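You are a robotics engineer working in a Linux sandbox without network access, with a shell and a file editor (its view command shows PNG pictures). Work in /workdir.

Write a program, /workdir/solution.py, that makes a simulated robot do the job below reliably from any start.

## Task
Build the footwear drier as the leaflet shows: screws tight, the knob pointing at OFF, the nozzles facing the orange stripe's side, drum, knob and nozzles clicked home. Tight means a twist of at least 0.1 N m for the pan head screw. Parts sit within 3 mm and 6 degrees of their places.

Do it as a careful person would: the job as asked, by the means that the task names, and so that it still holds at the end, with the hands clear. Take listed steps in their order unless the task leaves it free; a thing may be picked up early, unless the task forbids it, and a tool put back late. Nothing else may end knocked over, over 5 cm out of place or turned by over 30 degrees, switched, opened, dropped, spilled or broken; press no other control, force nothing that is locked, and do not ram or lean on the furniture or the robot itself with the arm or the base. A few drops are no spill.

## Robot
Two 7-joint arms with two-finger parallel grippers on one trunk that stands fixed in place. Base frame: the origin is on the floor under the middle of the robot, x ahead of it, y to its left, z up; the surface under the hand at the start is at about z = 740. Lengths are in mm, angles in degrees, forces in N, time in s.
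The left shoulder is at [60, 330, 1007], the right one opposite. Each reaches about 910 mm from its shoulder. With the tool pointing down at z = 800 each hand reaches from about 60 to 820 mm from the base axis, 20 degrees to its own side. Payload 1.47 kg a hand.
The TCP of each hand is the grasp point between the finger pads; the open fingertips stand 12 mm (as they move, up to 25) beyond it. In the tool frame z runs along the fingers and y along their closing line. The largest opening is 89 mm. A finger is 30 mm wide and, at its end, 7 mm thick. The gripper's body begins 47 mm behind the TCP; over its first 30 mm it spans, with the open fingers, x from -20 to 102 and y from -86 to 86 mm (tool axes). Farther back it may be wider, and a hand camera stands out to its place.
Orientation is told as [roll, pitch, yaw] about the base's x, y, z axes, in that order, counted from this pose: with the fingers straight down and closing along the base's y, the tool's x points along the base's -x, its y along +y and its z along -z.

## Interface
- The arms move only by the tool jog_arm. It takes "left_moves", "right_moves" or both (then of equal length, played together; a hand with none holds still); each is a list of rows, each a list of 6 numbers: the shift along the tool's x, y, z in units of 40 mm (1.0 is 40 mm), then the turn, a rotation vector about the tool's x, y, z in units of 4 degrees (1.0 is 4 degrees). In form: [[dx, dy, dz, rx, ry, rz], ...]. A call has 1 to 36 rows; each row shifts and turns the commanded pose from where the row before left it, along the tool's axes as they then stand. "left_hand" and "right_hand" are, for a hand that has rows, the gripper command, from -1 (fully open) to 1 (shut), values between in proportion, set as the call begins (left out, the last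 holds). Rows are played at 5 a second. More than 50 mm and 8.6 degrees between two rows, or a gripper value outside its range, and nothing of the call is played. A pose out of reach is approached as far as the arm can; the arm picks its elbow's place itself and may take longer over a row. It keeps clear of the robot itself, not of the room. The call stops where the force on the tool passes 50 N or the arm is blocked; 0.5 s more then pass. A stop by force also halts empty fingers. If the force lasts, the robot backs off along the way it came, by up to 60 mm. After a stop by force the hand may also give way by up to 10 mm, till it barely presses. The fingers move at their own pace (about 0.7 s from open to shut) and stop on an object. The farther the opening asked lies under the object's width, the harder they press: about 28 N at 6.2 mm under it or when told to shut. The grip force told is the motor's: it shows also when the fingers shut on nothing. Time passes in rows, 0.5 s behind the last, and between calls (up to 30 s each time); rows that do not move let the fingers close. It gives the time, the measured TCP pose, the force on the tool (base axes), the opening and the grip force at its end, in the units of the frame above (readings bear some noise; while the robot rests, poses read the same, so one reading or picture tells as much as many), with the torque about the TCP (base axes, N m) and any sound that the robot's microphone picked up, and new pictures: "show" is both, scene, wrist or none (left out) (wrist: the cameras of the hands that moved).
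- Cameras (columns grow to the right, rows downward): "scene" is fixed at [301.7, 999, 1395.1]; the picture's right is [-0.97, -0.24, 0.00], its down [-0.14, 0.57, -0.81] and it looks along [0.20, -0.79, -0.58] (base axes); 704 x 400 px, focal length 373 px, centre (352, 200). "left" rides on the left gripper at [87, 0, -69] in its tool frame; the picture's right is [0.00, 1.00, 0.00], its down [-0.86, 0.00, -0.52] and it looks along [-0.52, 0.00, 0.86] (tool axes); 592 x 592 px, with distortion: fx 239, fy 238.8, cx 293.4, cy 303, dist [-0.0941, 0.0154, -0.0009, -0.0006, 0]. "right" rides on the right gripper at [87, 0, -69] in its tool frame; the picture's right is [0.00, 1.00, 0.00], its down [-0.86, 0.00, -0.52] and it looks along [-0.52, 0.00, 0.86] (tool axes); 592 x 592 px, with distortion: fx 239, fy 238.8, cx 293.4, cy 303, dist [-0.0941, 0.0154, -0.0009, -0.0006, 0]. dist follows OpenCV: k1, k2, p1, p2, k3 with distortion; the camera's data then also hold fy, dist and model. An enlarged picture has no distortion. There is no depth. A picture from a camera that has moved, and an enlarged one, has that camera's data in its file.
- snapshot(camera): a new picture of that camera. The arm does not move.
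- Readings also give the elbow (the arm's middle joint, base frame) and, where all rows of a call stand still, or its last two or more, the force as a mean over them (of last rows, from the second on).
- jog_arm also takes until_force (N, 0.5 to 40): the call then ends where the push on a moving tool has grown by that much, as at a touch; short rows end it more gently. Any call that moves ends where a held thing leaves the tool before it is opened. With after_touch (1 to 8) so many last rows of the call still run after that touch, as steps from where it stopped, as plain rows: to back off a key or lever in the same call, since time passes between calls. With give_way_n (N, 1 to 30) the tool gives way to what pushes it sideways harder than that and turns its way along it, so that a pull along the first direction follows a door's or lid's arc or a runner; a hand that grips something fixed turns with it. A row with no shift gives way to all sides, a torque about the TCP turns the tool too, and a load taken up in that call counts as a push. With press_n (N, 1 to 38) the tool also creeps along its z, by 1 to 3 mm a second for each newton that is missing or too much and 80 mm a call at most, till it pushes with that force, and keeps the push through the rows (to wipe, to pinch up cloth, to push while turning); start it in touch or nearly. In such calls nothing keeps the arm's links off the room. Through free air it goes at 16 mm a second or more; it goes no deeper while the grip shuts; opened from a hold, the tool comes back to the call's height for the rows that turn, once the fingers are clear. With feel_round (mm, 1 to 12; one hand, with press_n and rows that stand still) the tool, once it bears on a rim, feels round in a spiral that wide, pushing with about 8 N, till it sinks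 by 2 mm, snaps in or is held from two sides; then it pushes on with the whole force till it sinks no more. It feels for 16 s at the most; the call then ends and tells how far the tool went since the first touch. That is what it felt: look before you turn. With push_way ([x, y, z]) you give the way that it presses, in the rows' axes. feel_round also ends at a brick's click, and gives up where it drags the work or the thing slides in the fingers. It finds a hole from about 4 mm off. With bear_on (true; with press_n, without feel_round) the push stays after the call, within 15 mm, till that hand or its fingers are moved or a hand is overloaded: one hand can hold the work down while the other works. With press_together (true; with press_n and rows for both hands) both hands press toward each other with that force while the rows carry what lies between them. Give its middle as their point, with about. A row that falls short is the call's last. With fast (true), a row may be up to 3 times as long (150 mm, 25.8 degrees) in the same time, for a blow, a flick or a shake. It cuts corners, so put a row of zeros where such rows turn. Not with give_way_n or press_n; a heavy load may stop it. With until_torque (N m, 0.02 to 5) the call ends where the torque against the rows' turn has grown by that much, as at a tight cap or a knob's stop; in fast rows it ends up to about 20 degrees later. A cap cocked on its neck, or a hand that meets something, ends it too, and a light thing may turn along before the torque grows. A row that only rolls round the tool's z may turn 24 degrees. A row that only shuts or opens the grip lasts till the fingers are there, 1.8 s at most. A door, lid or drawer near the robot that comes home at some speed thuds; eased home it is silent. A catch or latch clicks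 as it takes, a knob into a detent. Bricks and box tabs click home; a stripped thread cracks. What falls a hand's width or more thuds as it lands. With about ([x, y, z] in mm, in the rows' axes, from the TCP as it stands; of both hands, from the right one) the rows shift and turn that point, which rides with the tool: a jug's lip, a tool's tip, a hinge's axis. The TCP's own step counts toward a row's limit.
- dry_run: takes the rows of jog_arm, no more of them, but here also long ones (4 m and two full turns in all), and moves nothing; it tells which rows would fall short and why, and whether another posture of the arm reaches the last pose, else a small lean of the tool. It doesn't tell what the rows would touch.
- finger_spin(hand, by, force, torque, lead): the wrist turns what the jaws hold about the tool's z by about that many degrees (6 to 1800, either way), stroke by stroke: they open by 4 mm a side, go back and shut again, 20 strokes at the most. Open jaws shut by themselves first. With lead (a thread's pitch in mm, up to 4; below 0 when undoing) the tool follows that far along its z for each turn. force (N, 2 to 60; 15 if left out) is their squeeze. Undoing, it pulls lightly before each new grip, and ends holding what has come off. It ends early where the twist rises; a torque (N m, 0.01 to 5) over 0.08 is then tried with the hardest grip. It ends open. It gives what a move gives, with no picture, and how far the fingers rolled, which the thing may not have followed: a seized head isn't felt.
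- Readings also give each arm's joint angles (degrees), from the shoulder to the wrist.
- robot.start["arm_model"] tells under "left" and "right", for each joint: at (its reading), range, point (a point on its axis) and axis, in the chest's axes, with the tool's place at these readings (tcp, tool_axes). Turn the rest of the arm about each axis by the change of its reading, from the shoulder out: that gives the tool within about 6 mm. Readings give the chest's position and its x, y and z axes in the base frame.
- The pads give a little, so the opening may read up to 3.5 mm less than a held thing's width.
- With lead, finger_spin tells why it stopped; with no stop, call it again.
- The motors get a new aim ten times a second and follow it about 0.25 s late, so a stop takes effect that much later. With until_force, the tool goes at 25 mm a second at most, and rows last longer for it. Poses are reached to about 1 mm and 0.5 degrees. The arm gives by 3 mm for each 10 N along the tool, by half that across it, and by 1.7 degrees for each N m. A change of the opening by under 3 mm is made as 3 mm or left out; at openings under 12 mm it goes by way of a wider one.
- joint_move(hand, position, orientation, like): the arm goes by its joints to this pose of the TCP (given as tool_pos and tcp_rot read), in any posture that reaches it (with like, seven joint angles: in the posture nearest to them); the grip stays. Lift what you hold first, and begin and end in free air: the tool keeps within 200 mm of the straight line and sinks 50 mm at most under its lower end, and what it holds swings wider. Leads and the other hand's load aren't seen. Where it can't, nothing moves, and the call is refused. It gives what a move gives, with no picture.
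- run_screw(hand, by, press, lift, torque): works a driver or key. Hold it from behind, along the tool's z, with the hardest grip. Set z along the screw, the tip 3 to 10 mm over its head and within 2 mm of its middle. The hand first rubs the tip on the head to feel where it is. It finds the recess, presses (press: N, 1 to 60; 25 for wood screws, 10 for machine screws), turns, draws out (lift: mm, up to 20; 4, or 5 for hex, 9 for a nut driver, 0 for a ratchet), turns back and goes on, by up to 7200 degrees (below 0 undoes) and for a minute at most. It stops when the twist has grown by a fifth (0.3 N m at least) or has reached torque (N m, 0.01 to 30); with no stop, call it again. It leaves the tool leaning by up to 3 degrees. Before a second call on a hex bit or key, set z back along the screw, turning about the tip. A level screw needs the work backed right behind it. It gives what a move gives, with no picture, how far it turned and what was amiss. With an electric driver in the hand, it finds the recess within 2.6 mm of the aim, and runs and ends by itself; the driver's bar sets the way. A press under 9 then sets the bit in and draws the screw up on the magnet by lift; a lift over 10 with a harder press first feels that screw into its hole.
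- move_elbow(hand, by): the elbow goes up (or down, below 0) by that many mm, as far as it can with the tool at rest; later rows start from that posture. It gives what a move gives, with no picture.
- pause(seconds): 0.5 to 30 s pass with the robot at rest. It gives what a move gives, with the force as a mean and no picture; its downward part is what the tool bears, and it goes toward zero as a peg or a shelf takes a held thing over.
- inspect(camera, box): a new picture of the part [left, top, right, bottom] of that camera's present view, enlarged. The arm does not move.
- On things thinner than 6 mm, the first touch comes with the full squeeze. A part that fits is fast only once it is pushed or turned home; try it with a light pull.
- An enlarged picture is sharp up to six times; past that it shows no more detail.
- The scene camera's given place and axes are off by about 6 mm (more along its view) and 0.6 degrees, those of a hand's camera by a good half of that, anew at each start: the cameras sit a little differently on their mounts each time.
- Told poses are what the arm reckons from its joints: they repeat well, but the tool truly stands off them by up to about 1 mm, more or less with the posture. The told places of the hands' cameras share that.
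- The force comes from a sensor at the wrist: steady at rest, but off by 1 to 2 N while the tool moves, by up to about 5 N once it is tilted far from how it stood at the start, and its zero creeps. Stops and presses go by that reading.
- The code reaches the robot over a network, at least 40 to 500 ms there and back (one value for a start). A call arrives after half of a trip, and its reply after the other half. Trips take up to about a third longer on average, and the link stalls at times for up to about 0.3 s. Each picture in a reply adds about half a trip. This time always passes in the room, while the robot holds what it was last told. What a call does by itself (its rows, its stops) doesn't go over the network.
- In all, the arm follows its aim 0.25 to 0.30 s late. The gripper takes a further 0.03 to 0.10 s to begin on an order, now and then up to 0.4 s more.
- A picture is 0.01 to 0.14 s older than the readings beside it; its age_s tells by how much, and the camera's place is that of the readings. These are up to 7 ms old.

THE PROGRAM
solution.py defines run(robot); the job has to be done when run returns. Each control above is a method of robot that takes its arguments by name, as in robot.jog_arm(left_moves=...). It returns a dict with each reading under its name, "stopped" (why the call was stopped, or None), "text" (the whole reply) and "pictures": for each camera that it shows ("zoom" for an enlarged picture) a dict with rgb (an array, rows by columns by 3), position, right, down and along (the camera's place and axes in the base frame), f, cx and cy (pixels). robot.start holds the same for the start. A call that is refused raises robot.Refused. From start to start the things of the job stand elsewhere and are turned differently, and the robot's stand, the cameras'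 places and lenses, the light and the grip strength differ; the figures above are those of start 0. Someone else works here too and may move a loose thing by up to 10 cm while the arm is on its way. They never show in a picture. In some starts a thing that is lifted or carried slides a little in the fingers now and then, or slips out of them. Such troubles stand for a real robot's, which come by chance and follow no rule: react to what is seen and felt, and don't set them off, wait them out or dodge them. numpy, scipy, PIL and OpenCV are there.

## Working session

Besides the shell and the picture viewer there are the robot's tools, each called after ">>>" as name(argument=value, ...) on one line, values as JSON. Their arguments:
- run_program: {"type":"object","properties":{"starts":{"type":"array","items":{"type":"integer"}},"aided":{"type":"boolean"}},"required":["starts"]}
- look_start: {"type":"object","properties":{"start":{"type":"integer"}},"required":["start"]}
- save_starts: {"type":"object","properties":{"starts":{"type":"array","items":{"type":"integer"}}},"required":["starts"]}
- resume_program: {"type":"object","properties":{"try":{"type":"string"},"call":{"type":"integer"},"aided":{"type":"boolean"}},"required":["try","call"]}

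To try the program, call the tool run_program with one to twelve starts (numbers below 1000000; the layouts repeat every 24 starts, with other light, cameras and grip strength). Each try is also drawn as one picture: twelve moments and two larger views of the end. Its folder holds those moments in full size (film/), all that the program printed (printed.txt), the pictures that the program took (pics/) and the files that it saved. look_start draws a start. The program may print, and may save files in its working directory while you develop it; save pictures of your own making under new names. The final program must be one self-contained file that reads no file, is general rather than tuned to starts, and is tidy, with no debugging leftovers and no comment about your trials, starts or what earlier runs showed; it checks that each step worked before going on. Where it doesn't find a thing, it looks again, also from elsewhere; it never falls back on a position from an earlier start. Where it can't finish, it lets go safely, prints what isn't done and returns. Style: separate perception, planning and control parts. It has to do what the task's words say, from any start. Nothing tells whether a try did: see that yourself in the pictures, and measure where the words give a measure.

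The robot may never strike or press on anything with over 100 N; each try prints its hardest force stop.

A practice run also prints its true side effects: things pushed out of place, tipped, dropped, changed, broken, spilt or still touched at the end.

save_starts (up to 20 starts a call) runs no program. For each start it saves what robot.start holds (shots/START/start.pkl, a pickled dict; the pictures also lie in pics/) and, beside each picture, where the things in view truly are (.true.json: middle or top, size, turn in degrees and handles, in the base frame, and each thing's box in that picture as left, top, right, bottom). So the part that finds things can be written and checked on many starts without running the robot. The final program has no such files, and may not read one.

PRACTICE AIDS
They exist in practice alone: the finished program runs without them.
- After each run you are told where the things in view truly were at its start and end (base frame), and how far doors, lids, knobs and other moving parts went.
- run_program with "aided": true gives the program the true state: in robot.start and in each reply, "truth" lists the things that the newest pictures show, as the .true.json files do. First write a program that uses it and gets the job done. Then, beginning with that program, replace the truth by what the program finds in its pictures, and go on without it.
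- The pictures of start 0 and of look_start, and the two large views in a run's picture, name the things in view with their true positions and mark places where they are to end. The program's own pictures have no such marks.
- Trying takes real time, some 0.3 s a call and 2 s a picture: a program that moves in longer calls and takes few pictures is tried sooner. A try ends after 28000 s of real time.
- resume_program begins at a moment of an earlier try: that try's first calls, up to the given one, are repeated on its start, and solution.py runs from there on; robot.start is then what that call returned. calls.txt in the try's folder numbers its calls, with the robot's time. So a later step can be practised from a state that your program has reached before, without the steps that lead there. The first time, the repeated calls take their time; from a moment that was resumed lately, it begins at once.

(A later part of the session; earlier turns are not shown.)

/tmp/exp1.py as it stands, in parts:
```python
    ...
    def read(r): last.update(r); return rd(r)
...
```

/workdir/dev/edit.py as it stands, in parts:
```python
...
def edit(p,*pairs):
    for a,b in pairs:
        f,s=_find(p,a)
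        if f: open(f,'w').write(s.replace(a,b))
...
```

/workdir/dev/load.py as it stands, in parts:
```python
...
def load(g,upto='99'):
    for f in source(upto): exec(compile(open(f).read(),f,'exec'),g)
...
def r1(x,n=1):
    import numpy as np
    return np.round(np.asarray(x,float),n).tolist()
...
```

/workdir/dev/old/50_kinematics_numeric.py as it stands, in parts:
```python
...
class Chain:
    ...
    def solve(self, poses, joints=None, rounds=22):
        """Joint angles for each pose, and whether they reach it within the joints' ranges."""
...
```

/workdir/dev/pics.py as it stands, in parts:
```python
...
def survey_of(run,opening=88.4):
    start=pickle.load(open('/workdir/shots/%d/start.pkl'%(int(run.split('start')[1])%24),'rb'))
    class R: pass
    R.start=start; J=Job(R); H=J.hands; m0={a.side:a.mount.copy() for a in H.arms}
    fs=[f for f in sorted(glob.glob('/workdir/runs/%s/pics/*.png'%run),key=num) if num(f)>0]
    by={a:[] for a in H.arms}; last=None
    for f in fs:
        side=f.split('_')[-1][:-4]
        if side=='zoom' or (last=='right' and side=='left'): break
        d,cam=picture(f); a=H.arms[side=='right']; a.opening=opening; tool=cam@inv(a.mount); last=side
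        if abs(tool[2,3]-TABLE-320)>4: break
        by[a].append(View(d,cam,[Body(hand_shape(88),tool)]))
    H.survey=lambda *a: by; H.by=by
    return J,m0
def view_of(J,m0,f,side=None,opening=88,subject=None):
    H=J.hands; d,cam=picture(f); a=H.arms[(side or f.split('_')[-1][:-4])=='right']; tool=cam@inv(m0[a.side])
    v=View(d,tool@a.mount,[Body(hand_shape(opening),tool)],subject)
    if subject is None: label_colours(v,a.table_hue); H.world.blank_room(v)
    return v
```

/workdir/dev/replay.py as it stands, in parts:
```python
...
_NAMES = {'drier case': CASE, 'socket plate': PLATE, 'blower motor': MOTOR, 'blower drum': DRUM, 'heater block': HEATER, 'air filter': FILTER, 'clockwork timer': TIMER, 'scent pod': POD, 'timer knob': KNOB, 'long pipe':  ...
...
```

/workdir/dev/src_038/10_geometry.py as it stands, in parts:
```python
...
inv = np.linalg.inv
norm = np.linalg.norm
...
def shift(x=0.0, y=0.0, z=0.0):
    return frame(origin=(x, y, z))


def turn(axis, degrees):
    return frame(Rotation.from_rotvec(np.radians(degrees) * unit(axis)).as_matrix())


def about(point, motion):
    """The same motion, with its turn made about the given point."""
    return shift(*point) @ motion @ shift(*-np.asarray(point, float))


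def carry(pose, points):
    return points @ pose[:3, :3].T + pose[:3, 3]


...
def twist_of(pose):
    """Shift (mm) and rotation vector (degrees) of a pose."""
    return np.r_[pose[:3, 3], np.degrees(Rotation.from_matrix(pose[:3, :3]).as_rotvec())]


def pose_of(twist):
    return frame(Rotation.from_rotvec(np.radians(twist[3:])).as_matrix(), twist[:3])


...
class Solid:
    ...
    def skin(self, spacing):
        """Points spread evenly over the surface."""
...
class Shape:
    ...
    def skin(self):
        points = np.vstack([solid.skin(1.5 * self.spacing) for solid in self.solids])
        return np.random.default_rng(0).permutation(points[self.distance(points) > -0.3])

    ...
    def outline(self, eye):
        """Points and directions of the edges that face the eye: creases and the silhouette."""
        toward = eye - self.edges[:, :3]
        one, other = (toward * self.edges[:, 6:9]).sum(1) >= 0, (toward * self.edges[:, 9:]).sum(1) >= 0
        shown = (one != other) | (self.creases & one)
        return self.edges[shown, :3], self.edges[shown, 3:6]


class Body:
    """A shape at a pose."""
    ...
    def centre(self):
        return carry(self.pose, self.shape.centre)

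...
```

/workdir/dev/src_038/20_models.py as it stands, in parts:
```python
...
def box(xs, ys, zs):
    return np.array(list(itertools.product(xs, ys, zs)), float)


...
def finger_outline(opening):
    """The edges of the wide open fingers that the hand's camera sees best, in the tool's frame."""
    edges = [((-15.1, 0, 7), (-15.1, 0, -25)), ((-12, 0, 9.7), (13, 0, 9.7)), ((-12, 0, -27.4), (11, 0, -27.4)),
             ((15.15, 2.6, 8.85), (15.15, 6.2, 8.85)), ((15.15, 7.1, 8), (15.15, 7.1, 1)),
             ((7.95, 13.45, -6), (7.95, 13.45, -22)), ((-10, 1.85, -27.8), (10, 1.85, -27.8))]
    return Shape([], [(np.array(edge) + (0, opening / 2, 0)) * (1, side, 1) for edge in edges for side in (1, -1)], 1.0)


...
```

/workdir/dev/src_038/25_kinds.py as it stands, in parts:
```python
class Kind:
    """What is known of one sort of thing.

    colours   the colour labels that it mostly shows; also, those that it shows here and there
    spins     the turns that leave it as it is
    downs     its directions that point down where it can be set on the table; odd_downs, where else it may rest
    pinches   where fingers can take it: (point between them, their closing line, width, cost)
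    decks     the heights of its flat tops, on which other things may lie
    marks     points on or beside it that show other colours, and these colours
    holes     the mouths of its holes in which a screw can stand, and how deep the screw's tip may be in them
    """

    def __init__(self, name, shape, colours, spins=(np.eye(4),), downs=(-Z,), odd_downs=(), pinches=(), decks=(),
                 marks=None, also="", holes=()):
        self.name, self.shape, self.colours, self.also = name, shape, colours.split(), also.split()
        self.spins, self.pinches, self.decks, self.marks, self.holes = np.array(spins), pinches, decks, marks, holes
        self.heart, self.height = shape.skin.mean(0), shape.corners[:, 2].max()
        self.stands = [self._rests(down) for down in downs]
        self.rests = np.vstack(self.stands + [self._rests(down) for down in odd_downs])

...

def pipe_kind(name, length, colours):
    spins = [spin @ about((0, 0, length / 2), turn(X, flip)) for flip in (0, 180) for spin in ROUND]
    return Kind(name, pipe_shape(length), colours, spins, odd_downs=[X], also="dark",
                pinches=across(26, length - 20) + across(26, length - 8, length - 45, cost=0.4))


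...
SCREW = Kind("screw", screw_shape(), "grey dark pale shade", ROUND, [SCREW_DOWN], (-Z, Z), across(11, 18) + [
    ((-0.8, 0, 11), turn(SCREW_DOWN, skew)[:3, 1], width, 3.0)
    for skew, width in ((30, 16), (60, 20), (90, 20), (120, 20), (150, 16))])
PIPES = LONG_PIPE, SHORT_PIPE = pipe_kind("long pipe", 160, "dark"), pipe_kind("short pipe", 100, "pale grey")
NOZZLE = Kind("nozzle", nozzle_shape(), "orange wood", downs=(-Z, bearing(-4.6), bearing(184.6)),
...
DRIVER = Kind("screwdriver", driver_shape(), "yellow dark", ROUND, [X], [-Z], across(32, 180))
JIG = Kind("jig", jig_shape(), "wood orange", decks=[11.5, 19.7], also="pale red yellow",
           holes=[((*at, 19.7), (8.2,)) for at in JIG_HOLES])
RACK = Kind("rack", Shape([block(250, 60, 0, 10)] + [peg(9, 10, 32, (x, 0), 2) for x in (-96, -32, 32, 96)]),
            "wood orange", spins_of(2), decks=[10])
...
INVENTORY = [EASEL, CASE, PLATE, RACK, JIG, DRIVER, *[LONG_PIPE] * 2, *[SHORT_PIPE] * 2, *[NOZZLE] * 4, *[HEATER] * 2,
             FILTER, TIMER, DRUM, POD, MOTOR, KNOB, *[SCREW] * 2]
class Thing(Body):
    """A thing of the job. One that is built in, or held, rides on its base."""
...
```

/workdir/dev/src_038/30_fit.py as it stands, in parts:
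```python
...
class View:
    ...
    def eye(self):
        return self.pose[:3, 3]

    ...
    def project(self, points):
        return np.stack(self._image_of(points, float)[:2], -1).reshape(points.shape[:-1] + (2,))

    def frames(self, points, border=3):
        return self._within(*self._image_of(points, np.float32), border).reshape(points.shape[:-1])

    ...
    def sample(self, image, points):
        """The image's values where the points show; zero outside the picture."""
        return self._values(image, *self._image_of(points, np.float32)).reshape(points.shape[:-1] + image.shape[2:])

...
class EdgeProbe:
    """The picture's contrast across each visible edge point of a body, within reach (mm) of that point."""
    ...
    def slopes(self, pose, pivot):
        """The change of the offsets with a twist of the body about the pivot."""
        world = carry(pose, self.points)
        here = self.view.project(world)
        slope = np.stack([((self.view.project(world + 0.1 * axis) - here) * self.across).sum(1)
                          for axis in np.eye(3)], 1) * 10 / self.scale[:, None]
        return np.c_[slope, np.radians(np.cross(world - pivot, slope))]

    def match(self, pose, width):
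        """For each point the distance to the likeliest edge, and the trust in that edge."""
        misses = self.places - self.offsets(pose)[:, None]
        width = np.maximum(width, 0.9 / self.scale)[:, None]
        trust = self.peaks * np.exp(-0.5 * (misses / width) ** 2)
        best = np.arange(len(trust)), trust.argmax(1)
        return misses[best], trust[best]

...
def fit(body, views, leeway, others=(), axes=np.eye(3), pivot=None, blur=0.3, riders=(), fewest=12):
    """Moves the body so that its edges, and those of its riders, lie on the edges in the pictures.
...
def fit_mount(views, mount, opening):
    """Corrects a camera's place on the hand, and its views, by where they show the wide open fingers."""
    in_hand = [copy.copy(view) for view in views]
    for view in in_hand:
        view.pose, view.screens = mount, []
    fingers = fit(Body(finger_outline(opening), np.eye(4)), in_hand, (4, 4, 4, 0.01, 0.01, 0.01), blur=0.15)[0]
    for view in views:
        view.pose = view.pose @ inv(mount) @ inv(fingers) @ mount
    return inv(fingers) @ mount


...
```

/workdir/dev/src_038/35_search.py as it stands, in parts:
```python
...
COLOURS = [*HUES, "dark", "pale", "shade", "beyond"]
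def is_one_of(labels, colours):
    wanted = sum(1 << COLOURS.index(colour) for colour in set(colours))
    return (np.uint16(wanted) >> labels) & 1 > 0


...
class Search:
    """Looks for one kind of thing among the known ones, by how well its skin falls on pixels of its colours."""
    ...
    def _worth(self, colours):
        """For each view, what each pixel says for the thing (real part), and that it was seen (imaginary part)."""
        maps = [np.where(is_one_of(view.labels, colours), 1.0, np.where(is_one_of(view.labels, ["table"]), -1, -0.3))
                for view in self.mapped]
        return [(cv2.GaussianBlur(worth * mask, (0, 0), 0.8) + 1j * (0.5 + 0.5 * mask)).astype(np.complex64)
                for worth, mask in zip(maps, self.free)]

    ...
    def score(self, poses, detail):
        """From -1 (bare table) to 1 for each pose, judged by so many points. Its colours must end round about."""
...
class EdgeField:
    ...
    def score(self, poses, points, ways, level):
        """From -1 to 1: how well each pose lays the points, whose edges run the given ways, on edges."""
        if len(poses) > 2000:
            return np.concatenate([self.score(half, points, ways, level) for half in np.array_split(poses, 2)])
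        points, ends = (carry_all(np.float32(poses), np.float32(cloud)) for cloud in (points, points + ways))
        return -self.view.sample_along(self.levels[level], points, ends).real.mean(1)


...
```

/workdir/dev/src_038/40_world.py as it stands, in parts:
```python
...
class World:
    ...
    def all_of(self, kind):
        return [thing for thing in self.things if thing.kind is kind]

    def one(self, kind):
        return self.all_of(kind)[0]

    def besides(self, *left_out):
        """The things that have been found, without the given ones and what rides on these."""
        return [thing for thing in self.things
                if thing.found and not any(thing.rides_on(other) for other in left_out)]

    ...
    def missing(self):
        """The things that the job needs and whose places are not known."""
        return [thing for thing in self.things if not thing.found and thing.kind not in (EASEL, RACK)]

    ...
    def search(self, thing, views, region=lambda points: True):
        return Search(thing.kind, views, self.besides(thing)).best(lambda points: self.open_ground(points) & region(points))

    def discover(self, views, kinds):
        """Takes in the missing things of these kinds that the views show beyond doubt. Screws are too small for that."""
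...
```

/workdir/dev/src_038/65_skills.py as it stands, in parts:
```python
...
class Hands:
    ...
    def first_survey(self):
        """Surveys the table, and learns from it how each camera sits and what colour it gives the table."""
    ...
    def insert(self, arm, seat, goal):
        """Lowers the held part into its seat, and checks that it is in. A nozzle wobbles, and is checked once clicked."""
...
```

```bash
cd /workdir; sed -i "s#int(run.split('start')\[1\])%24#int(run.split('start')[1])#" dev/pics.py
cat > /tmp/t46.py <<'E'
exec(open('/workdir/dev/pics.py').read())
import time
for run in sorted(os.path.basename(d) for d in glob.glob('/workdir/runs/03[89]_*')):
    J,m0=survey_of(run); H=J.hands
    for a in H.arms:
        views=H.by[a]; hand=[copy.copy(v) for v in views]
        for v in hand: v.pose,v.screens=a.mount,[]
        t=time.time(); sh=finger_outline(88.4)
        p0,s0=fit(Body(sh,np.eye(4)),hand,(4,4,4,.01,.01,.01),blur=.15)
        res=[fit(Body(sh,shift(*o)),hand,(3,3,3,.01,.01,.01),blur=.15) for o in box((-7,0,7),(-7,0,7),(-7,0,7))]
        res.sort(key=lambda r:-r[1]); p,s=res[0]
        p2,s2=fit(Body(sh,p),hand,(2,2,2,.01,.01,.01),blur=.15)
        other=[r for r in res if norm(r[0][:3,3]-p[:3,3])>1.5]
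        print(run,a.side[0],len(views),'old %.2f'%s0,r1(-p0[:3,3]),'new %.2f'%s,r1(-p[:3,3]),'again %.2f'%s2,r1(-p2[:3,3]),'n',27-len(other),'second',other and (round(other[0][1],2),r1(-other[0][0][:3,3])),'%.1fs'%(time.time()-t),flush=True)
E
python3 /tmp/t46.py
```

```text
038_start103 l 6 old 0.89 [1.4, -2.1, -0.8] new 0.89 [1.4, -2.1, -0.8] again 0.89 [1.4, -2.1, -0.8] n 11 second (0.58, [1.4, -2.2, -3.0]) 2.9s
038_start103 r 4 old 0.83 [2.9, 0.1, -4.6] new 0.83 [3.0, 0.1, -4.6] again 0.83 [3.0, 0.1, -4.6] n 10 second (0.45, [2.9, -0.0, 3.7]) 2.0s
038_start110 l 6 old 0.89 [-2.3, -1.2, -4.7] new 0.89 [-2.3, -1.2, -4.7] again 0.89 [-2.3, -1.2, -4.7] n 7 second (0.47, [-2.3, -1.2, 3.8]) 3.0s
038_start110 r 4 old 0.90 [-0.7, 2.4, -1.8] new 0.90 [-0.7, 2.4, -1.8] again 0.90 [-0.7, 2.4, -1.8] n 10 second (0.51, [9.1, 2.4, -1.8]) 1.9s
038_start118 l 6 old 0.88 [-2.3, -0.3, 0.3] new 0.88 [-2.3, -0.3, 0.3] again 0.88 [-2.3, -0.3, 0.3] n 9 second (0.54, [7.2, -0.3, 0.3]) 3.1s
038_start118 r 4 old 0.90 [-3.2, -0.1, 3.0] new 0.91 [-3.2, -0.1, 3.1] again 0.91 [-3.2, -0.1, 3.0] n 5 second (0.58, [5.7, -0.1, 3.1]) 2.1s
038_start98 l 6 old 0.90 [-1.7, -1.4, -5.2] new 0.90 [-1.7, -1.4, -5.2] again 0.90 [-1.7, -1.4, -5.2] n 6 second (0.52, [7.1, -1.3, -5.2]) 3.0s
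038_start98 r 4 old 0.85 [-3.6, -0.2, -1.4] new 0.85 [-3.6, -0.2, -1.4] again 0.85 [-3.6, -0.2, -1.4] n 10 second (0.5, [5.5, -0.2, -1.4]) 2.0s
039_start200 l 6 old 0.89 [-1.0, -1.3, -6.8] new 0.89 [-1.0, -1.3, -6.8] again 0.89 [-1.0, -1.3, -6.8] n 8 second (0.51, [-1.1, -1.3, 1.8]) 3.0s
039_start200 r 4 old 0.53 [2.8, -1.2, 7.3] new 0.88 [-6.2, -1.3, 7.3] again 0.88 [-6.2, -1.3, 7.3] n 5 second (0.58, [-6.2, -1.5, 5.7]) 2.1s
039_start201 l 6 old 0.88 [-0.6, -0.4, 3.5] new 0.88 [-0.6, -0.4, 3.5] again 0.88 [-0.7, -0.4, 3.5] n 10 second (0.52, [9.3, -0.5, 3.5]) 3.0s
039_start201 r 4 old 0.90 [2.4, -2.2, 2.5] new 0.90 [2.4, -2.2, 2.5] again 0.90 [2.4, -2.2, 2.5] n 10 second (0.61, [3.8, -3.1, 1.3]) 2.0s
039_start202 l 6 old 0.85 [-1.0, 0.5, 1.5] new 0.85 [-1.0, 0.5, 1.5] again 0.85 [-1.0, 0.5, 1.5] n 11 second (0.55, [8.7, 0.6, 1.5]) 3.0s
039_start202 r 4 old 0.52 [-4.3, -2.4, 7.2] new 0.89 [-5.7, -3.3, 8.2] again 0.89 [-5.7, -3.3, 8.2] n 5 second (0.5, [1.8, -3.3, 8.2]) 2.1s
039_start203 l 6 old 0.90 [-1.8, -2.8, -2.5] new 0.90 [-1.8, -2.8, -2.5] again 0.90 [-1.8, -2.8, -2.5] n 8 second (0.52, [-1.8, -2.8, 5.9]) 3.0s
039_start203 r 4 old 0.90 [-3.9, 2.9, 0.4] new 0.90 [-3.9, 2.9, 0.4] again 0.90 [-3.9, 2.9, 0.4] n 12 second (0.48, [4.0, 2.9, 0.4]) 2.0s
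039_start204 l 6 old 0.89 [-5.1, -2.9, 4.4] new 0.89 [-5.1, -2.9, 4.4] again 0.90 [-5.1, -2.9, 4.4] n 8 second (0.55, [2.6, -2.9, 4.4]) 3.0s
039_start204 r 4 old 0.88 [0.6, 0.6, -8.0] new 0.88 [0.6, 0.6, -8.0] again 0.88 [0.6, 0.6, -8.0] n 7 second (0.47, [10.7, 0.7, -8.0]) 2.0s
039_start205 l 6 old 0.89 [-6.2, 1.0, -2.7] new 0.89 [-6.2, 1.0, -2.7] again 0.89 [-6.2, 1.0, -2.7] n 8 second (0.56, [-6.2, 1.0, -0.7]) 2.9s
039_start205 r 4 old 0.92 [-3.9, 5.2, 3.0] new 0.92 [-3.9, 5.2, 3.0] again 0.92 [-3.9, 5.2, 3.0] n 8 second (0.54, [6.4, 5.3, 3.0]) 2.0s
039_start206 l 6 old 0.88 [-0.2, 1.6, 1.7] new 0.88 [-0.2, 1.6, 1.7] again 0.88 [-0.2, 1.6, 1.7] n 12 second (0.51, [9.7, 1.7, 1.8]) 3.2s
039_start206 r 4 old 0.93 [1.1, -1.9, -0.7] new 0.93 [1.1, -1.9, -0.7] again 0.93 [1.1, -1.9, -0.7] n 12 second (0.58, [1.1, -2.0, 1.3]) 2.0s
039_start207 l 6 old 0.84 [-1.5, -0.2, -9.4] new 0.84 [-1.5, -0.2, -9.4] again 0.84 [-1.5, -0.2, -9.4] n 7 second (0.48, [5.8, -0.2, -9.3]) 3.3s
039_start207 r 4 old 0.93 [-2.5, -1.0, -1.7] new 0.93 [-2.5, -1.0, -1.7] again 0.93 [-2.5, -1.0, -1.7] n 9 second (0.53, [7.2, -1.0, -1.7]) 2.1s
039_start208 l 6 old 0.90 [1.0, 2.7, -1.4] new 0.90 [1.0, 2.7, -1.4] again 0.91 [1.0, 2.7, -1.4] n 11 second (0.56, [1.0, 2.5, 0.5]) 3.1s
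039_start208 r 4 old 0.94 [1.4, -0.7, 2.1] new 0.95 [1.4, -0.7, 2.1] again 0.95 [1.4, -0.7, 2.1] n 11 second (0.59, [1.4, -0.7, 4.0]) 2.1s
039_start209 l 6 old 0.89 [-1.6, -0.3, 1.6] new 0.89 [-1.6, -0.3, 1.6] again 0.89 [-1.6, -0.3, 1.6] n 9 second (0.58, [-1.7, -0.4, -0.4]) 2.9s
039_start209 r 4 old 0.94 [0.0, 0.6, -0.3] new 0.94 [0.0, 0.6, -0.3] again 0.94 [0.0, 0.6, -0.3] n 12 second (0.51, [9.9, 0.6, -0.3]) 2.0s
039_start210 l 6 old 0.82 [-3.9, 0.7, 4.3] new 0.82 [-3.9, 0.7, 4.3] again 0.82 [-3.9, 0.7, 4.3] n 8 second (0.55, [4.5, 0.5, 4.3]) 3.0s
039_start210 r 4 old 0.91 [-1.7, -4.2, 2.7] new 0.91 [-1.7, -4.2, 2.7] again 0.91 [-1.7, -4.2, 2.7] n 10 second (0.51, [6.4, -4.2, 2.8]) 2.0s
039_start211 l 6 old 0.89 [-3.0, -0.4, -6.7] new 0.90 [-3.0, -0.4, -6.7] again 0.89 [-3.0, -0.4, -6.7] n 8 second (0.52, [6.4, -0.4, -6.6]) 2.9s
039_start211 r 4 old 0.86 [-2.5, 3.6, -1.8] new 0.86 [-2.5, 3.6, -1.8] again 0.86 [-2.5, 3.6, -1.8] n 8 second (0.48, [5.7, 3.5, -1.7]) 2.0s
```

```bash
cd /workdir; cat > /tmp/e1.py <<'E'
import sys; sys.path.insert(0,'/workdir/dev'); from edit import *
edit('30',("""    fingers = fit(Body(finger_outline(opening), np.eye(4)), in_hand, (4, 4, 4, 0.01, 0.01, 0.01), blur=0.15)[0]
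""","""    outline, starts = finger_outline(opening), box((-7, 0, 7), (-5, 0, 5), (-12, -6, 0, 6, 12))
    fingers = max((fit(Body(outline, shift(*start)), in_hand, (3, 3, 3, 0.01, 0.01, 0.01), blur=0.15) for start in starts),
                  key=lambda result: result[1])[0]
"""))
E
python3 /tmp/e1.py; cat dev/load.py; cat > /tmp/t47.py <<'E'
exec(open('/workdir/dev/pics.py').read())
run='039_start200'
J,m0=survey_of(run); H=J.hands
ev=H.first_survey(); W=J.world
W.discover(ev,INVENTORY); print([t.kind.name for t in W.missing()])
for t in W.all_of(LONG_PIPE): print(t.found, t.local is not None and r1(t.centre))
P='/workdir/runs/%s/pics/'%run; pipe=[t for t in W.all_of(LONG_PIPE) if t.local is None or t.centre[1]<-300][0]; pipe.pose=shift(695,-387,740)
vs=[view_of(J,m0,P+'1232_right.png'),view_of(J,m0,P+'1233_zoom.png','right',subject=pipe.heart),view_of(J,m0,P+'1237_right.png'),view_of(J,m0,P+'1238_zoom.png','right',subject=pipe.heart)]
for v in (vs[:2],vs[2:],vs,ev):
    S=Search(LONG_PIPE,v,[]); p,sup=fit(Body(LONG_PIPE.shape,shift(695,-387,740)),v,(2,2,.3,.01,.01,1))
    print('colour %.2f support %.2f'%(S.score(p[None],200)[0],sup),r1(p[:3,3]),[collections.Counter(COLOURS[i] for i in x.sample(x.labels,carry(p,LONG_PIPE.shape.skin[:200]))).most_common(3) for x in S.mapped if x.frames(p[:3,3]+80*Z)])
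ims=[]
for v in vs:
    im=v.rgb.copy(); pts=carry(p,LONG_PIPE.shape.outline(carry(inv(p),v.eye))[0])
    for c,r in np.rint(v.project(pts)).astype(int)[::2]:
        if 0<=c<im.shape[1] and 0<=r<im.shape[0]: im[r,c]=(255,0,0)
    ims.append(cv2.resize(im,(600,600)))
cv2.imwrite('/tmp/v.png',np.vstack([np.hstack(ims[:2]),np.hstack(ims[2:])])[...,::-1])
E
python3 /tmp/t47.py
```

```text
import os
os.environ['OPENBLAS_NUM_THREADS']='1'
import glob,pickle,sys,time
def source(upto='99'):
    return [f for f in sorted(glob.glob('/workdir/dev/src/*.py')) if os.path.basename(f)[:2]<=upto]
def load(g,upto='99'):
    for f in source(upto): exec(compile(open(f).read(),f,'exec'),g)
def survey(n):
    import cv2
    d=pickle.load(open(f'/workdir/data/survey{n}.pkl','rb'))
    for v in d['views']+d['fingers']: v['rgb']=cv2.imdecode(v['rgb'],1)
    T={}
    for t in d['truth']: T[(t['name'],round(t['centre'][0]/8),round(t['centre'][1]/8))]=t
    d['truth']=list(T.values())
    return d
def r1(x,n=1):
    import numpy as np
    return np.round(np.asarray(x,float),n).tolist()
def overlay(view,bodies,colour=(255,0,0),scale=1,img=None,others=()):
    import cv2,numpy as np
    if img is None: img=cv2.resize(view.rgb,None,fx=scale,fy=scale,interpolation=cv2.INTER_CUBIC)
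    for b in bodies:
        e=np.linalg.inv(b.pose)@np.r_[view.eye,1]
        p,_=b.shape.outline(e[:3]); w=p@b.pose[:3,:3].T+b.pose[:3,3]
        w=w[view.sees(w,[b,*others])]
        for u,v in (view.project(w)+.5)*scale-.5: cv2.circle(img,(int(round(u*4)),int(round(v*4))),3,colour,-1,cv2.LINE_AA,2)
    return img
def save(ims,cols,name='/tmp/v.png'):
    import numpy as np
    from PIL import Image
    ims=list(ims)
    while len(ims)%cols: ims.append(np.zeros_like(ims[0]))
    Image.fromarray(np.vstack([np.hstack(ims[i:i+cols]) for i in range(0,len(ims),cols)])).save(name)
['long pipe', 'long pipe', 'timer', 'screw', 'screw']
False False
False False
colour 0.11 support 0.70 [696.6, -384.9, 740.2] [[('shade', 111), ('dark', 74), ('table', 12)]]
colour -0.05 support 0.76 [696.8, -385.0, 740.0] [[('shade', 142), ('dark', 45), ('table', 10)]]
colour 0.03 support 0.74 [696.7, -385.0, 740.1] [[('shade', 112), ('dark', 74), ('table', 12)], [('shade', 143), ('dark', 44), ('table', 11)]]
colour -0.90 support 0.07 [695.5, -387.8, 740.0] [[('table', 175), ('beyond', 23), ('grey', 2)], [('table', 144), ('beyond', 37), ('pale', 17)], [('table', 173), ('beyond', 27)], [('table', 200)], [('table', 200)]]
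```

View /tmp/v.png

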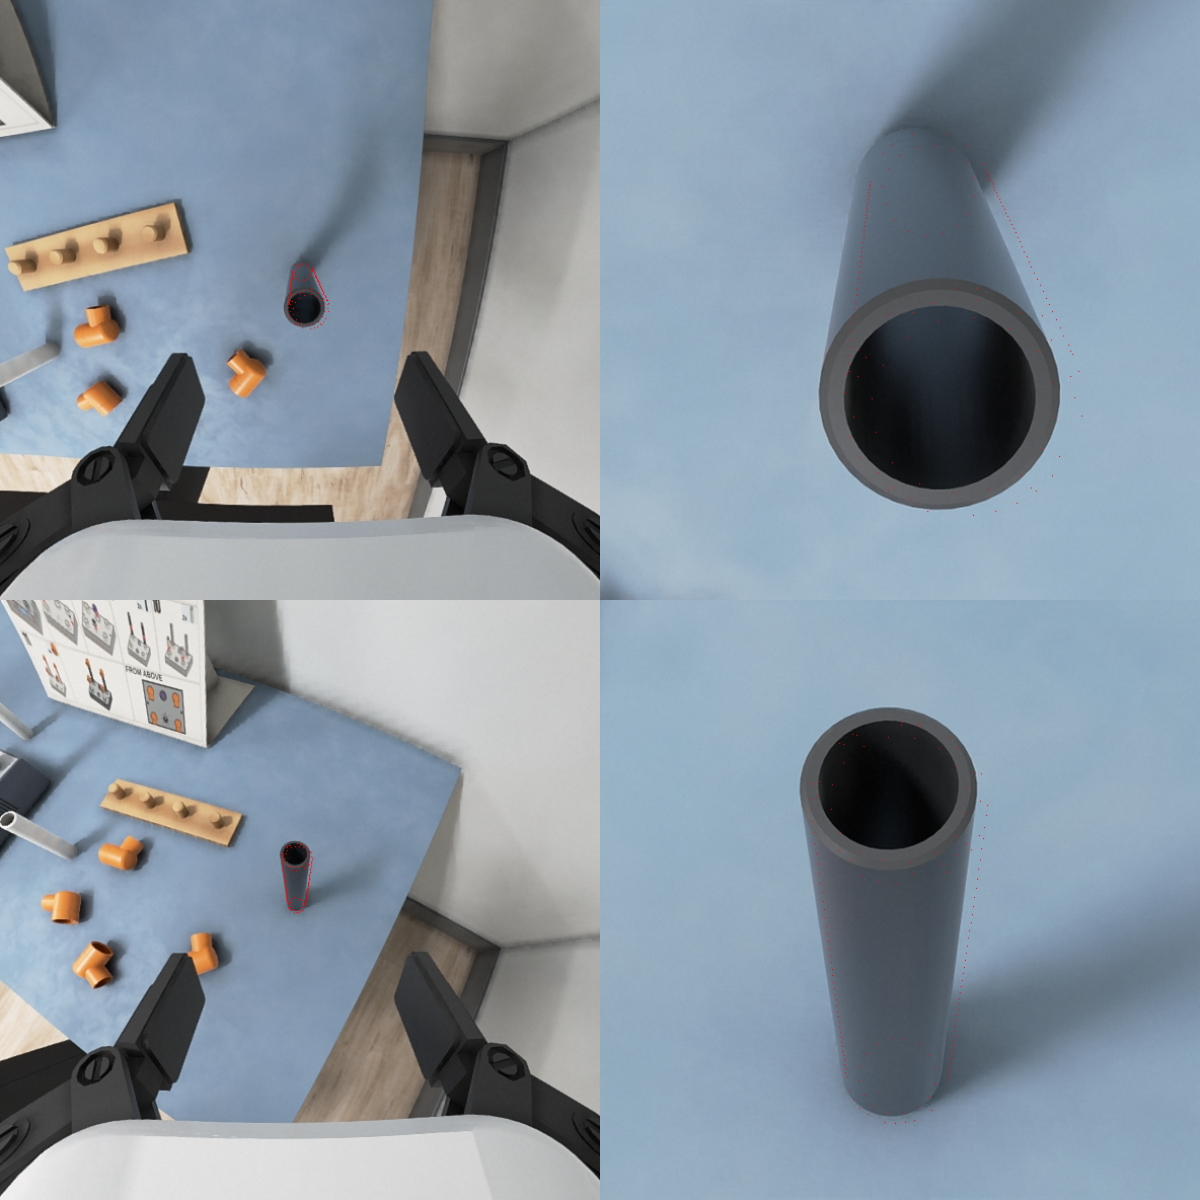

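```bash
cd /workdir; cat > /tmp/t48.py <<'E'
exec(open('/workdir/dev/pics.py').read())
runs=sorted(os.path.basename(d) for d in glob.glob('/workdir/runs/03[89]_*'))[int(sys.argv[1])::2]
def truth_of(n):
    T={}
    for f in glob.glob('/workdir/shots/%s/pics/*.true.json'%n):
        d=json.load(open(f))
        for t in (d if isinstance(d,list) else d['things']): T[(t['name'],*np.round(np.array(t['centre'])/8))]=t
    return list(T.values())
for run in runs:
    J,m0=survey_of(run); H=J.hands; W=J.world
    ev=H.first_survey(); T=truth_of(run.split('start')[1])
    W.discover(ev,[JIG,DRIVER])
    for cols in (['dark'],['dark','shade']):
        LONG_PIPE.colours=cols; out=[]
        ps=W.all_of(LONG_PIPE)
        for p in ps: p.found=False
        for i in range(3):
            p=ps[i] if i<2 else Thing(LONG_PIPE)
            pose,m=W.search(p,ev); p.pose=pose; p.found=i<2
            d=min([norm(np.array(t['centre'])-p.centre) for t in T if t['name']=='long pipe']+[999])
            out.append('%.2f (%.0f mm%s)'%(m,d,'' if abs(pose[2,2])>.9 else ' lying'))
        print(run,cols,out,flush=True)
E
(python3 /tmp/t48.py 0 > /tmp/o0.txt 2>&1 &) ; timeout 570 python3 /tmp/t48.py 1 > /tmp/o1.txt 2>&1; cat /tmp/o0.txt /tmp/o1.txt
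```

```text
038_start103 ['dark'] ['0.66 (1 mm)', '0.61 (1 mm)', '0.13 (405 mm lying)']
038_start103 ['dark', 'shade'] ['0.68 (1 mm)', '0.62 (1 mm)', '0.43 (245 mm lying)']
038_start118 ['dark'] ['0.71 (4 mm)', '0.69 (4 mm)', '0.17 (258 mm lying)']
038_start118 ['dark', 'shade'] ['0.72 (4 mm)', '0.71 (4 mm)', '0.38 (287 mm lying)']
039_start200 ['dark'] ['0.62 (4 mm)', '0.57 (4 mm)', '0.21 (290 mm lying)']
039_start200 ['dark', 'shade'] ['0.64 (4 mm)', '0.58 (4 mm)', '0.35 (309 mm lying)']
039_start202 ['dark'] ['0.68 (1 mm)', '0.63 (1 mm)', '0.15 (262 mm lying)']
039_start202 ['dark', 'shade'] ['0.71 (1 mm)', '0.63 (1 mm)', '0.34 (272 mm lying)']
039_start204 ['dark'] ['0.66 (2 mm)', '0.63 (2 mm)', '0.22 (327 mm lying)']
039_start204 ['dark', 'shade'] ['0.69 (2 mm)', '0.64 (2 mm)', '0.26 (311 mm)']
039_start206 ['dark'] ['0.60 (2 mm)', '0.56 (2 mm)', '0.16 (319 mm)']
039_start206 ['dark', 'shade'] ['0.60 (1 mm)', '0.59 (2 mm)', '0.41 (310 mm lying)']
039_start208 ['dark'] ['0.62 (1 mm)', '0.57 (2 mm)', '0.14 (362 mm lying)']
039_start208 ['dark', 'shade'] ['0.65 (1 mm)', '0.59 (2 mm)', '0.37 (369 mm lying)']
039_start210 ['dark'] ['0.63 (3 mm)', '0.60 (4 mm)', '0.24 (286 mm lying)']
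039_start210 ['dark', 'shade'] ['0.65 (2 mm)', '0.62 (4 mm)', '0.39 (300 mm lying)']
038_start110 ['dark'] ['0.69 (2 mm)', '0.65 (2 mm)', '0.18 (309 mm)']
038_start110 ['dark', 'shade'] ['0.71 (2 mm)', '0.67 (2 mm)', '0.37 (321 mm lying)']
038_start98 ['dark'] ['0.74 (1 mm)', '0.68 (1 mm)', '0.32 (382 mm lying)']
038_start98 ['dark', 'shade'] ['0.75 (1 mm)', '0.70 (1 mm)', '0.35 (437 mm lying)']
039_start201 ['dark'] ['0.75 (2 mm)', '0.73 (2 mm)', '0.18 (299 mm)']
039_start201 ['dark', 'shade'] ['0.79 (2 mm)', '0.74 (2 mm)', '0.35 (279 mm lying)']
039_start203 ['dark'] ['0.50 (13 mm)', '0.45 (13 mm)', '0.25 (338 mm lying)']
039_start203 ['dark', 'shade'] ['0.52 (13 mm)', '0.39 (321 mm lying)', '0.45 (13 mm)']
039_start205 ['dark'] ['0.69 (2 mm)', '0.65 (3 mm)', '0.31 (239 mm lying)']
039_start205 ['dark', 'shade'] ['0.70 (2 mm)', '0.66 (3 mm)', '0.42 (266 mm lying)']
039_start207 ['dark'] ['0.71 (3 mm)', '0.67 (3 mm)', '0.18 (343 mm)']
039_start207 ['dark', 'shade'] ['0.72 (3 mm)', '0.70 (3 mm)', '0.41 (287 mm lying)']
039_start209 ['dark'] ['0.79 (1 mm)', '0.75 (1 mm)', '0.28 (375 mm lying)']
039_start209 ['dark', 'shade'] ['0.80 (1 mm)', '0.76 (1 mm)', '0.37 (332 mm lying)']
039_start211 ['dark'] ['0.66 (2 mm)', '0.60 (3 mm)', '0.13 (411 mm)']
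039_start211 ['dark', 'shade'] ['0.67 (2 mm)', '0.64 (3 mm)', '0.29 (294 mm)']
```

```bash
cd /workdir; cat > /tmp/t49.py <<'E'
exec(open('/workdir/dev/pics.py').read())
def truth_of(n):
    T={}
    for f in glob.glob('/workdir/shots/%s/pics/*.true.json'%n):
        d=json.load(open(f))
        for t in (d if isinstance(d,list) else d['things']): T[(t['name'],*np.round(np.array(t['centre'])/8))]=t
    return list(T.values())
f0=fit_tilt
def fit_tilt(b,v,p):
    t=f0(b,v,p); print('  tilt',[x.kind.name for x in b],r1(twist_of(t)[3:],2)); return t
for run in sys.argv[1:]:
    print(run)
    J,m0=survey_of(run); H=J.hands; W=J.world
    ev=H.first_survey(); T=truth_of(run.split('start')[1])
    W.discover(ev,INVENTORY)
    for t in W.besides():
        c=[x for x in T if _NAMES.get(x['name']) is t.kind]
        if c:
            c=min(c,key=lambda x:norm(x['centre']-t.centre)); print('   ',t.kind.name,r1(t.centre,0),r1(t.centre-c['centre']))
    print('  missing',[t.kind.name for t in W.missing()])
    for n in set(x['name'] for x in T)-set(_NAMES): print(n,[x['centre'] for x in T if x['name']==n])
    print(r1(W.one(RACK).centre), [x['centre'] for x in T if x['name']=='long pipe'])
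E
python3 /tmp/t49.py 039_start203; cat runs/039_start203/printed.txt | head -30
```

```text
039_start203
  tilt ['case', 'plate'] [-0.31, -0.21, 0.13]
  tilt ['case'] [-0.21, -0.82, -0.57]
    case [619.0, 191.0, 770.0] [0.2, 1.2, 0.8]
    plate [619.0, 448.0, 755.0] [-0.1, 1.9, 0.2]
    short pipe [416.0, 101.0, 790.0] [0.1, 2.4, 0.4]
    short pipe [771.0, -79.0, 791.0] [-1.2, 1.6, 0.6]
    heater [488.0, 122.0, 760.0] [-0.5, 1.8, 0.0]
    heater [373.0, -119.0, 760.0] [1.1, 6.3, 0.3]
    drum [455.0, 219.0, 749.0] [-0.2, 1.9, 0.6]
  missing ['long pipe', 'long pipe', 'nozzle', 'nozzle', 'nozzle', 'nozzle', 'filter', 'timer', 'pod', 'motor', 'knob', 'screw', 'screw']
[652.7, -39.6, 756.2] [[650.0, -164.0, 830.0], [651.0, -100.0, 830.0]]
The footwear drier is built.
```

```bash
cd /workdir; cat > /tmp/t50.py <<'E'
exec(open('/workdir/dev/pics.py').read())
runs=sorted(os.path.basename(d) for d in glob.glob('/workdir/runs/03[89]_*'))[int(sys.argv[1])::2]
def truth_of(n):
    T={}
    for f in glob.glob('/workdir/shots/%s/pics/*.true.json'%n):
        d=json.load(open(f))
        for t in (d if isinstance(d,list) else d['things']): T[(t['name'],*np.round(np.array(t['centre'])/8))]=t
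    return list(T.values())
f0=fit_tilt; LOG=[]
def fit_tilt(b,v,p):
    t=f0(b,v,p); LOG.append((len(b),r1(twist_of(t)[3:],2))); return t
for run in runs:
    J,m0=survey_of(run); H=J.hands; W=J.world; LOG.clear()
    ev=H.first_survey(); T=truth_of(run.split('start')[1]); first=list(LOG)
    bodies=[]
    for t in T:
        k=_NAMES.get(t['name'])
        if k and k is not SCREW and t.get('tilt',0)<2:
            p=turn(Z,t['yaw']); bodies.append(Body(k.shape,shift(*(t['centre']-carry(p,k.shape.centre)))@p))
    out=[]
    for a in H.arms:
        vs=H.by[a]; cams=[v.pose for v in vs]; piv=inv(a.mount)[:3,3]
        def score(tw):
            for v,c in zip(vs,cams): v.pose=c@about(piv,pose_of(np.r_[0,0,0,tw]))
        st=np.zeros(3)
        for reach,widths in ((14,(8,6,4,3)),(6,(2.5,1.5,1)),(3,(1,.7))):
            pr=[(b,EdgeProbe(b,v,[x for x in bodies if x is not b],reach)) for b in bodies for v in vs]; pr=[(b,p) for b,p in pr if len(p.points)]
            sl=np.vstack([-p.slopes(b.pose,carry(p.view.pose,piv))[:,3:]@p.view.pose[:3,:3] for b,p in pr])
            for w in np.repeat(widths,3):
                m,t=np.hstack([p.match(b.pose,w) for b,p in pr]); wt=sl.T*t
                st+=np.linalg.solve(wt@sl+np.eye(3),wt@m); score(st)
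        out.append((r1(st,2),round(t.mean(),2)))
    print(run,'L est',first[0],'resid',out[0],'| R est',first[1],'resid',out[1],flush=True)
E
(python3 /tmp/t50.py 0 > /tmp/o0.txt 2>&1 &) ; timeout 570 python3 /tmp/t50.py 1 > /tmp/o1.txt 2>&1; sleep 20; cat /tmp/o0.txt /tmp/o1.txt
```

```text
038_start103 L est (2, [0.31, 0.02, 0.21]) resid ([0.04, 0.03, 0.02], np.float64(0.75)) | R est (2, [0.27, 0.31, 0.32]) resid ([-0.46, 0.1, -0.06], np.float64(0.63))
038_start118 L est (2, [-0.06, -0.02, 0.09]) resid ([-0.09, 0.08, 0.04], np.float64(0.72)) | R est (2, [0.28, 0.39, -0.44]) resid ([-0.16, 0.32, -0.03], np.float64(0.66))
039_start200 L est (2, [-0.34, 0.13, -0.24]) resid ([-0.01, 0.01, 0.01], np.float64(0.75)) | R est (2, [-0.13, 0.29, 0.0]) resid ([0.0, 0.38, 0.28], np.float64(0.72))
039_start202 L est (2, [-0.23, 0.04, 0.29]) resid ([0.09, -0.01, 0.0], np.float64(0.76)) | R est (2, [-0.04, -0.07, 0.08]) resid ([-0.14, 0.02, -0.05], np.float64(0.7))
039_start204 L est (2, [-0.02, 0.34, 0.04]) resid ([0.39, -0.05, 0.02], np.float64(0.74)) | R est (2, [-0.1, -0.1, 0.01]) resid ([-0.07, 0.31, 0.05], np.float64(0.64))
039_start206 L est (2, [-0.05, -0.04, -0.0]) resid ([0.06, -0.01, -0.08], np.float64(0.69)) | R est (2, [0.18, -0.28, 0.22]) resid ([-0.33, 0.38, -0.06], np.float64(0.7))
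039_start208 L est (2, [0.16, -0.35, 0.27]) resid ([0.19, -0.01, -0.07], np.float64(0.73)) | R est (2, [-0.27, -0.24, -0.15]) resid ([-0.17, 0.05, -0.06], np.float64(0.75))
039_start210 L est (2, [-0.39, -0.3, -0.3]) resid ([-0.02, 0.01, 0.0], np.float64(0.78)) | R est (2, [-0.12, -0.2, -0.01]) resid ([-0.19, 0.48, 0.15], np.float64(0.67))
038_start110 L est (2, [-0.28, 0.14, -0.04]) resid ([0.13, -0.06, 0.01], np.float64(0.71)) | R est (2, [-0.4, 0.18, 0.14]) resid ([-0.18, -0.18, -0.15], np.float64(0.68))
038_start98 L est (2, [-0.31, 0.04, -0.24]) resid ([0.13, 0.01, 0.06], np.float64(0.72)) | R est (2, [-0.15, -0.15, 0.33]) resid ([-0.16, 0.17, -0.03], np.float64(0.73))
039_start201 L est (2, [-0.28, -0.1, -0.14]) resid ([0.11, -0.06, -0.01], np.float64(0.73)) | R est (2, [0.03, 0.07, 0.14]) resid ([-0.01, -0.16, -0.14], np.float64(0.71))
039_start203 L est (2, [-0.31, -0.21, 0.13]) resid ([0.02, 0.18, 0.0], np.float64(0.74)) | R est (1, [-0.21, -0.82, -0.57]) resid ([-0.06, 1.49, 0.21], np.float64(0.67))
039_start205 L est (2, [0.2, -0.35, -0.08]) resid ([0.16, 0.04, 0.01], np.float64(0.73)) | R est (2, [0.03, -0.35, 0.34]) resid ([-0.13, 0.02, -0.22], np.float64(0.7))
039_start207 L est (2, [-0.26, 0.02, -0.18]) resid ([0.04, 0.15, 0.05], np.float64(0.68)) | R est (2, [0.04, -0.24, -0.04]) resid ([0.08, 0.28, 0.15], np.float64(0.66))
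039_start209 L est (2, [-0.18, 0.27, 0.0]) resid ([0.15, 0.06, 0.08], np.float64(0.74)) | R est (2, [0.11, 0.24, 0.04]) resid ([-0.09, 0.04, -0.03], np.float64(0.76))
039_start211 L est (2, [0.01, 0.61, -0.23]) resid ([0.07, 0.18, 0.0], np.float64(0.75)) | R est (2, [0.19, 0.09, 0.17]) resid ([0.38, 0.17, 0.0], np.float64(0.62))
```

```bash
cd /workdir; cat > /tmp/e2.py <<'E'
import sys; sys.path.insert(0,'/workdir/dev'); from edit import *
edit('25',("""    colours   the colour labels that it mostly shows; also, those that it shows here and there
""","""    colours   the colour labels that it mostly shows; also, those that it shows here and there
    sheen     the labels that it shows where it mirrors the table
"""),
("""                 marks=None, also="", holes=()):
        self.name, self.shape, self.colours, self.also = name, shape, colours.split(), also.split()
""","""                 marks=None, also="", sheen="", holes=()):
        self.name, self.shape = name, shape
        self.colours, self.also, self.sheen = colours.split(), also.split(), sheen.split()
"""),
("def pipe_kind(name, length, colours):","def pipe_kind(name, length, colours, sheen=\"\"):"),
("""odd_downs=[X], also="dark",
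""","""odd_downs=[X], also="dark", sheen=sheen,
"""),
("""pipe_kind("long pipe", 160, "dark"),""","""pipe_kind("long pipe", 160, "dark", "shade"),"""))
edit('35',("""        maps = [np.where(is_one_of(view.labels, colours), 1.0, np.where(is_one_of(view.labels, ["table"]), -1, -0.3))
                for view in self.mapped]
""","""        maps = [np.select([is_one_of(view.labels, some) for some in (colours, self.kind.sheen, ["table"])],
                          (1, 0.45, -1), -0.3) for view in self.mapped]
"""))
E
python3 /tmp/e2.py; python3 /tmp/t47.py; ls shots/210/pics; python3 - <<'E'
import json,glob
for f in glob.glob('/workdir/shots/210/pics/*.true.json'):
    d=json.load(open(f))
    for t in (d if isinstance(d,list) else d['things']):
        if 'screw' in t['name']: print(f[-20:],t)
E
cat runs/039_start210/printed.txt | cut -c1-200
```

```text
['long pipe', 'timer', 'screw', 'screw']
True [745.1, -213.0, 830.9]
False False
colour 0.45 support 0.70 [696.6, -384.9, 740.2] [[('shade', 111), ('dark', 74), ('table', 12)]]
colour 0.40 support 0.76 [696.8, -385.0, 740.0] [[('shade', 142), ('dark', 45), ('table', 10)]]
colour 0.47 support 0.74 [696.7, -385.0, 740.1] [[('shade', 112), ('dark', 74), ('table', 12)], [('shade', 143), ('dark', 44), ('table', 11)]]
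colour -0.90 support 0.07 [695.5, -387.8, 740.0] [[('table', 175), ('beyond', 23), ('grey', 2)], [('table', 144), ('beyond', 37), ('pale', 17)], [('table', 173), ('beyond', 27)], [('table', 200)], [('table', 200)]]
000_left.json
000_left.png
000_left.true.json
000_right.json
000_right.png
000_right.true.json
000_scene.json
000_scene.png
000_scene.true.json
/000_scene.true.json {'name': 'pan head screw', 'centre': [523.0, 600.0, 744.0], 'size': [11.0, 11.0, 20.0], 'yaw': -11.0, 'tilt': 79, 'foot_top_z': [737.0, 751.0], 'box': [274, 357, 282, 364]}
/000_scene.true.json {'name': 'pan head screw', 'centre': [421.0, 541.0, 756.0], 'size': [11.0, 11.0, 20.0], 'yaw': -180.0, 'tilt': 79, 'foot_top_z': [749.0, 763.0], 'box': [327, 351, 337, 359]}
/000_right.true.json {'name': 'pan head screw', 'centre': [523.0, 600.0, 744.0], 'size': [11.0, 11.0, 20.0], 'yaw': -11.0, 'tilt': 79, 'foot_top_z': [737.0, 751.0]}
/000_right.true.json {'name': 'pan head screw', 'centre': [421.0, 541.0, 756.0], 'size': [11.0, 11.0, 20.0], 'yaw': -180.0, 'tilt': 79, 'foot_top_z': [749.0, 763.0]}
s/000_left.true.json {'name': 'pan head screw', 'centre': [523.0, 600.0, 744.0], 'size': [11.0, 11.0, 20.0], 'yaw': -11.0, 'tilt': 79, 'foot_top_z': [737.0, 751.0]}
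s/000_left.true.json {'name': 'pan head screw', 'centre': [421.0, 541.0, 756.0], 'size': [11.0, 11.0, 20.0], 'yaw': -180.0, 'tilt': 79, 'foot_top_z': [749.0, 763.0], 'box': [473, 236, 482, 249]}
Trying again to put the screws in their holes, as the left hand has no way to its goal.
Trying again to put the screws in their holes, as no way is found to bring the screw to its seat.
Trying again to put the screws in their holes, as no way is found to bring the screw to its seat.
Trying again to put the screws in their holes, as no way is found to bring the screw to its seat.
Trying again to put the screws in their holes, as no way is found to bring the screw to its seat.
Trying again to put the screws in their holes, as no way is found to bring the screw to its seat.
Trying again to put the screws in their holes, as no way is found to bring the screw to its seat.
Trying again to put the screws in their holes, as no way is found to bring the screw to its seat.
Trying again to put the screws in their holes, as no way is found to bring the screw to its seat.
Stopped, as no way is found to bring the screw to its seat. Not done: put the screws in their holes; tighten the screws; put the screwdriver back; put the scent pod in; click the knob on, pointing at 
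```

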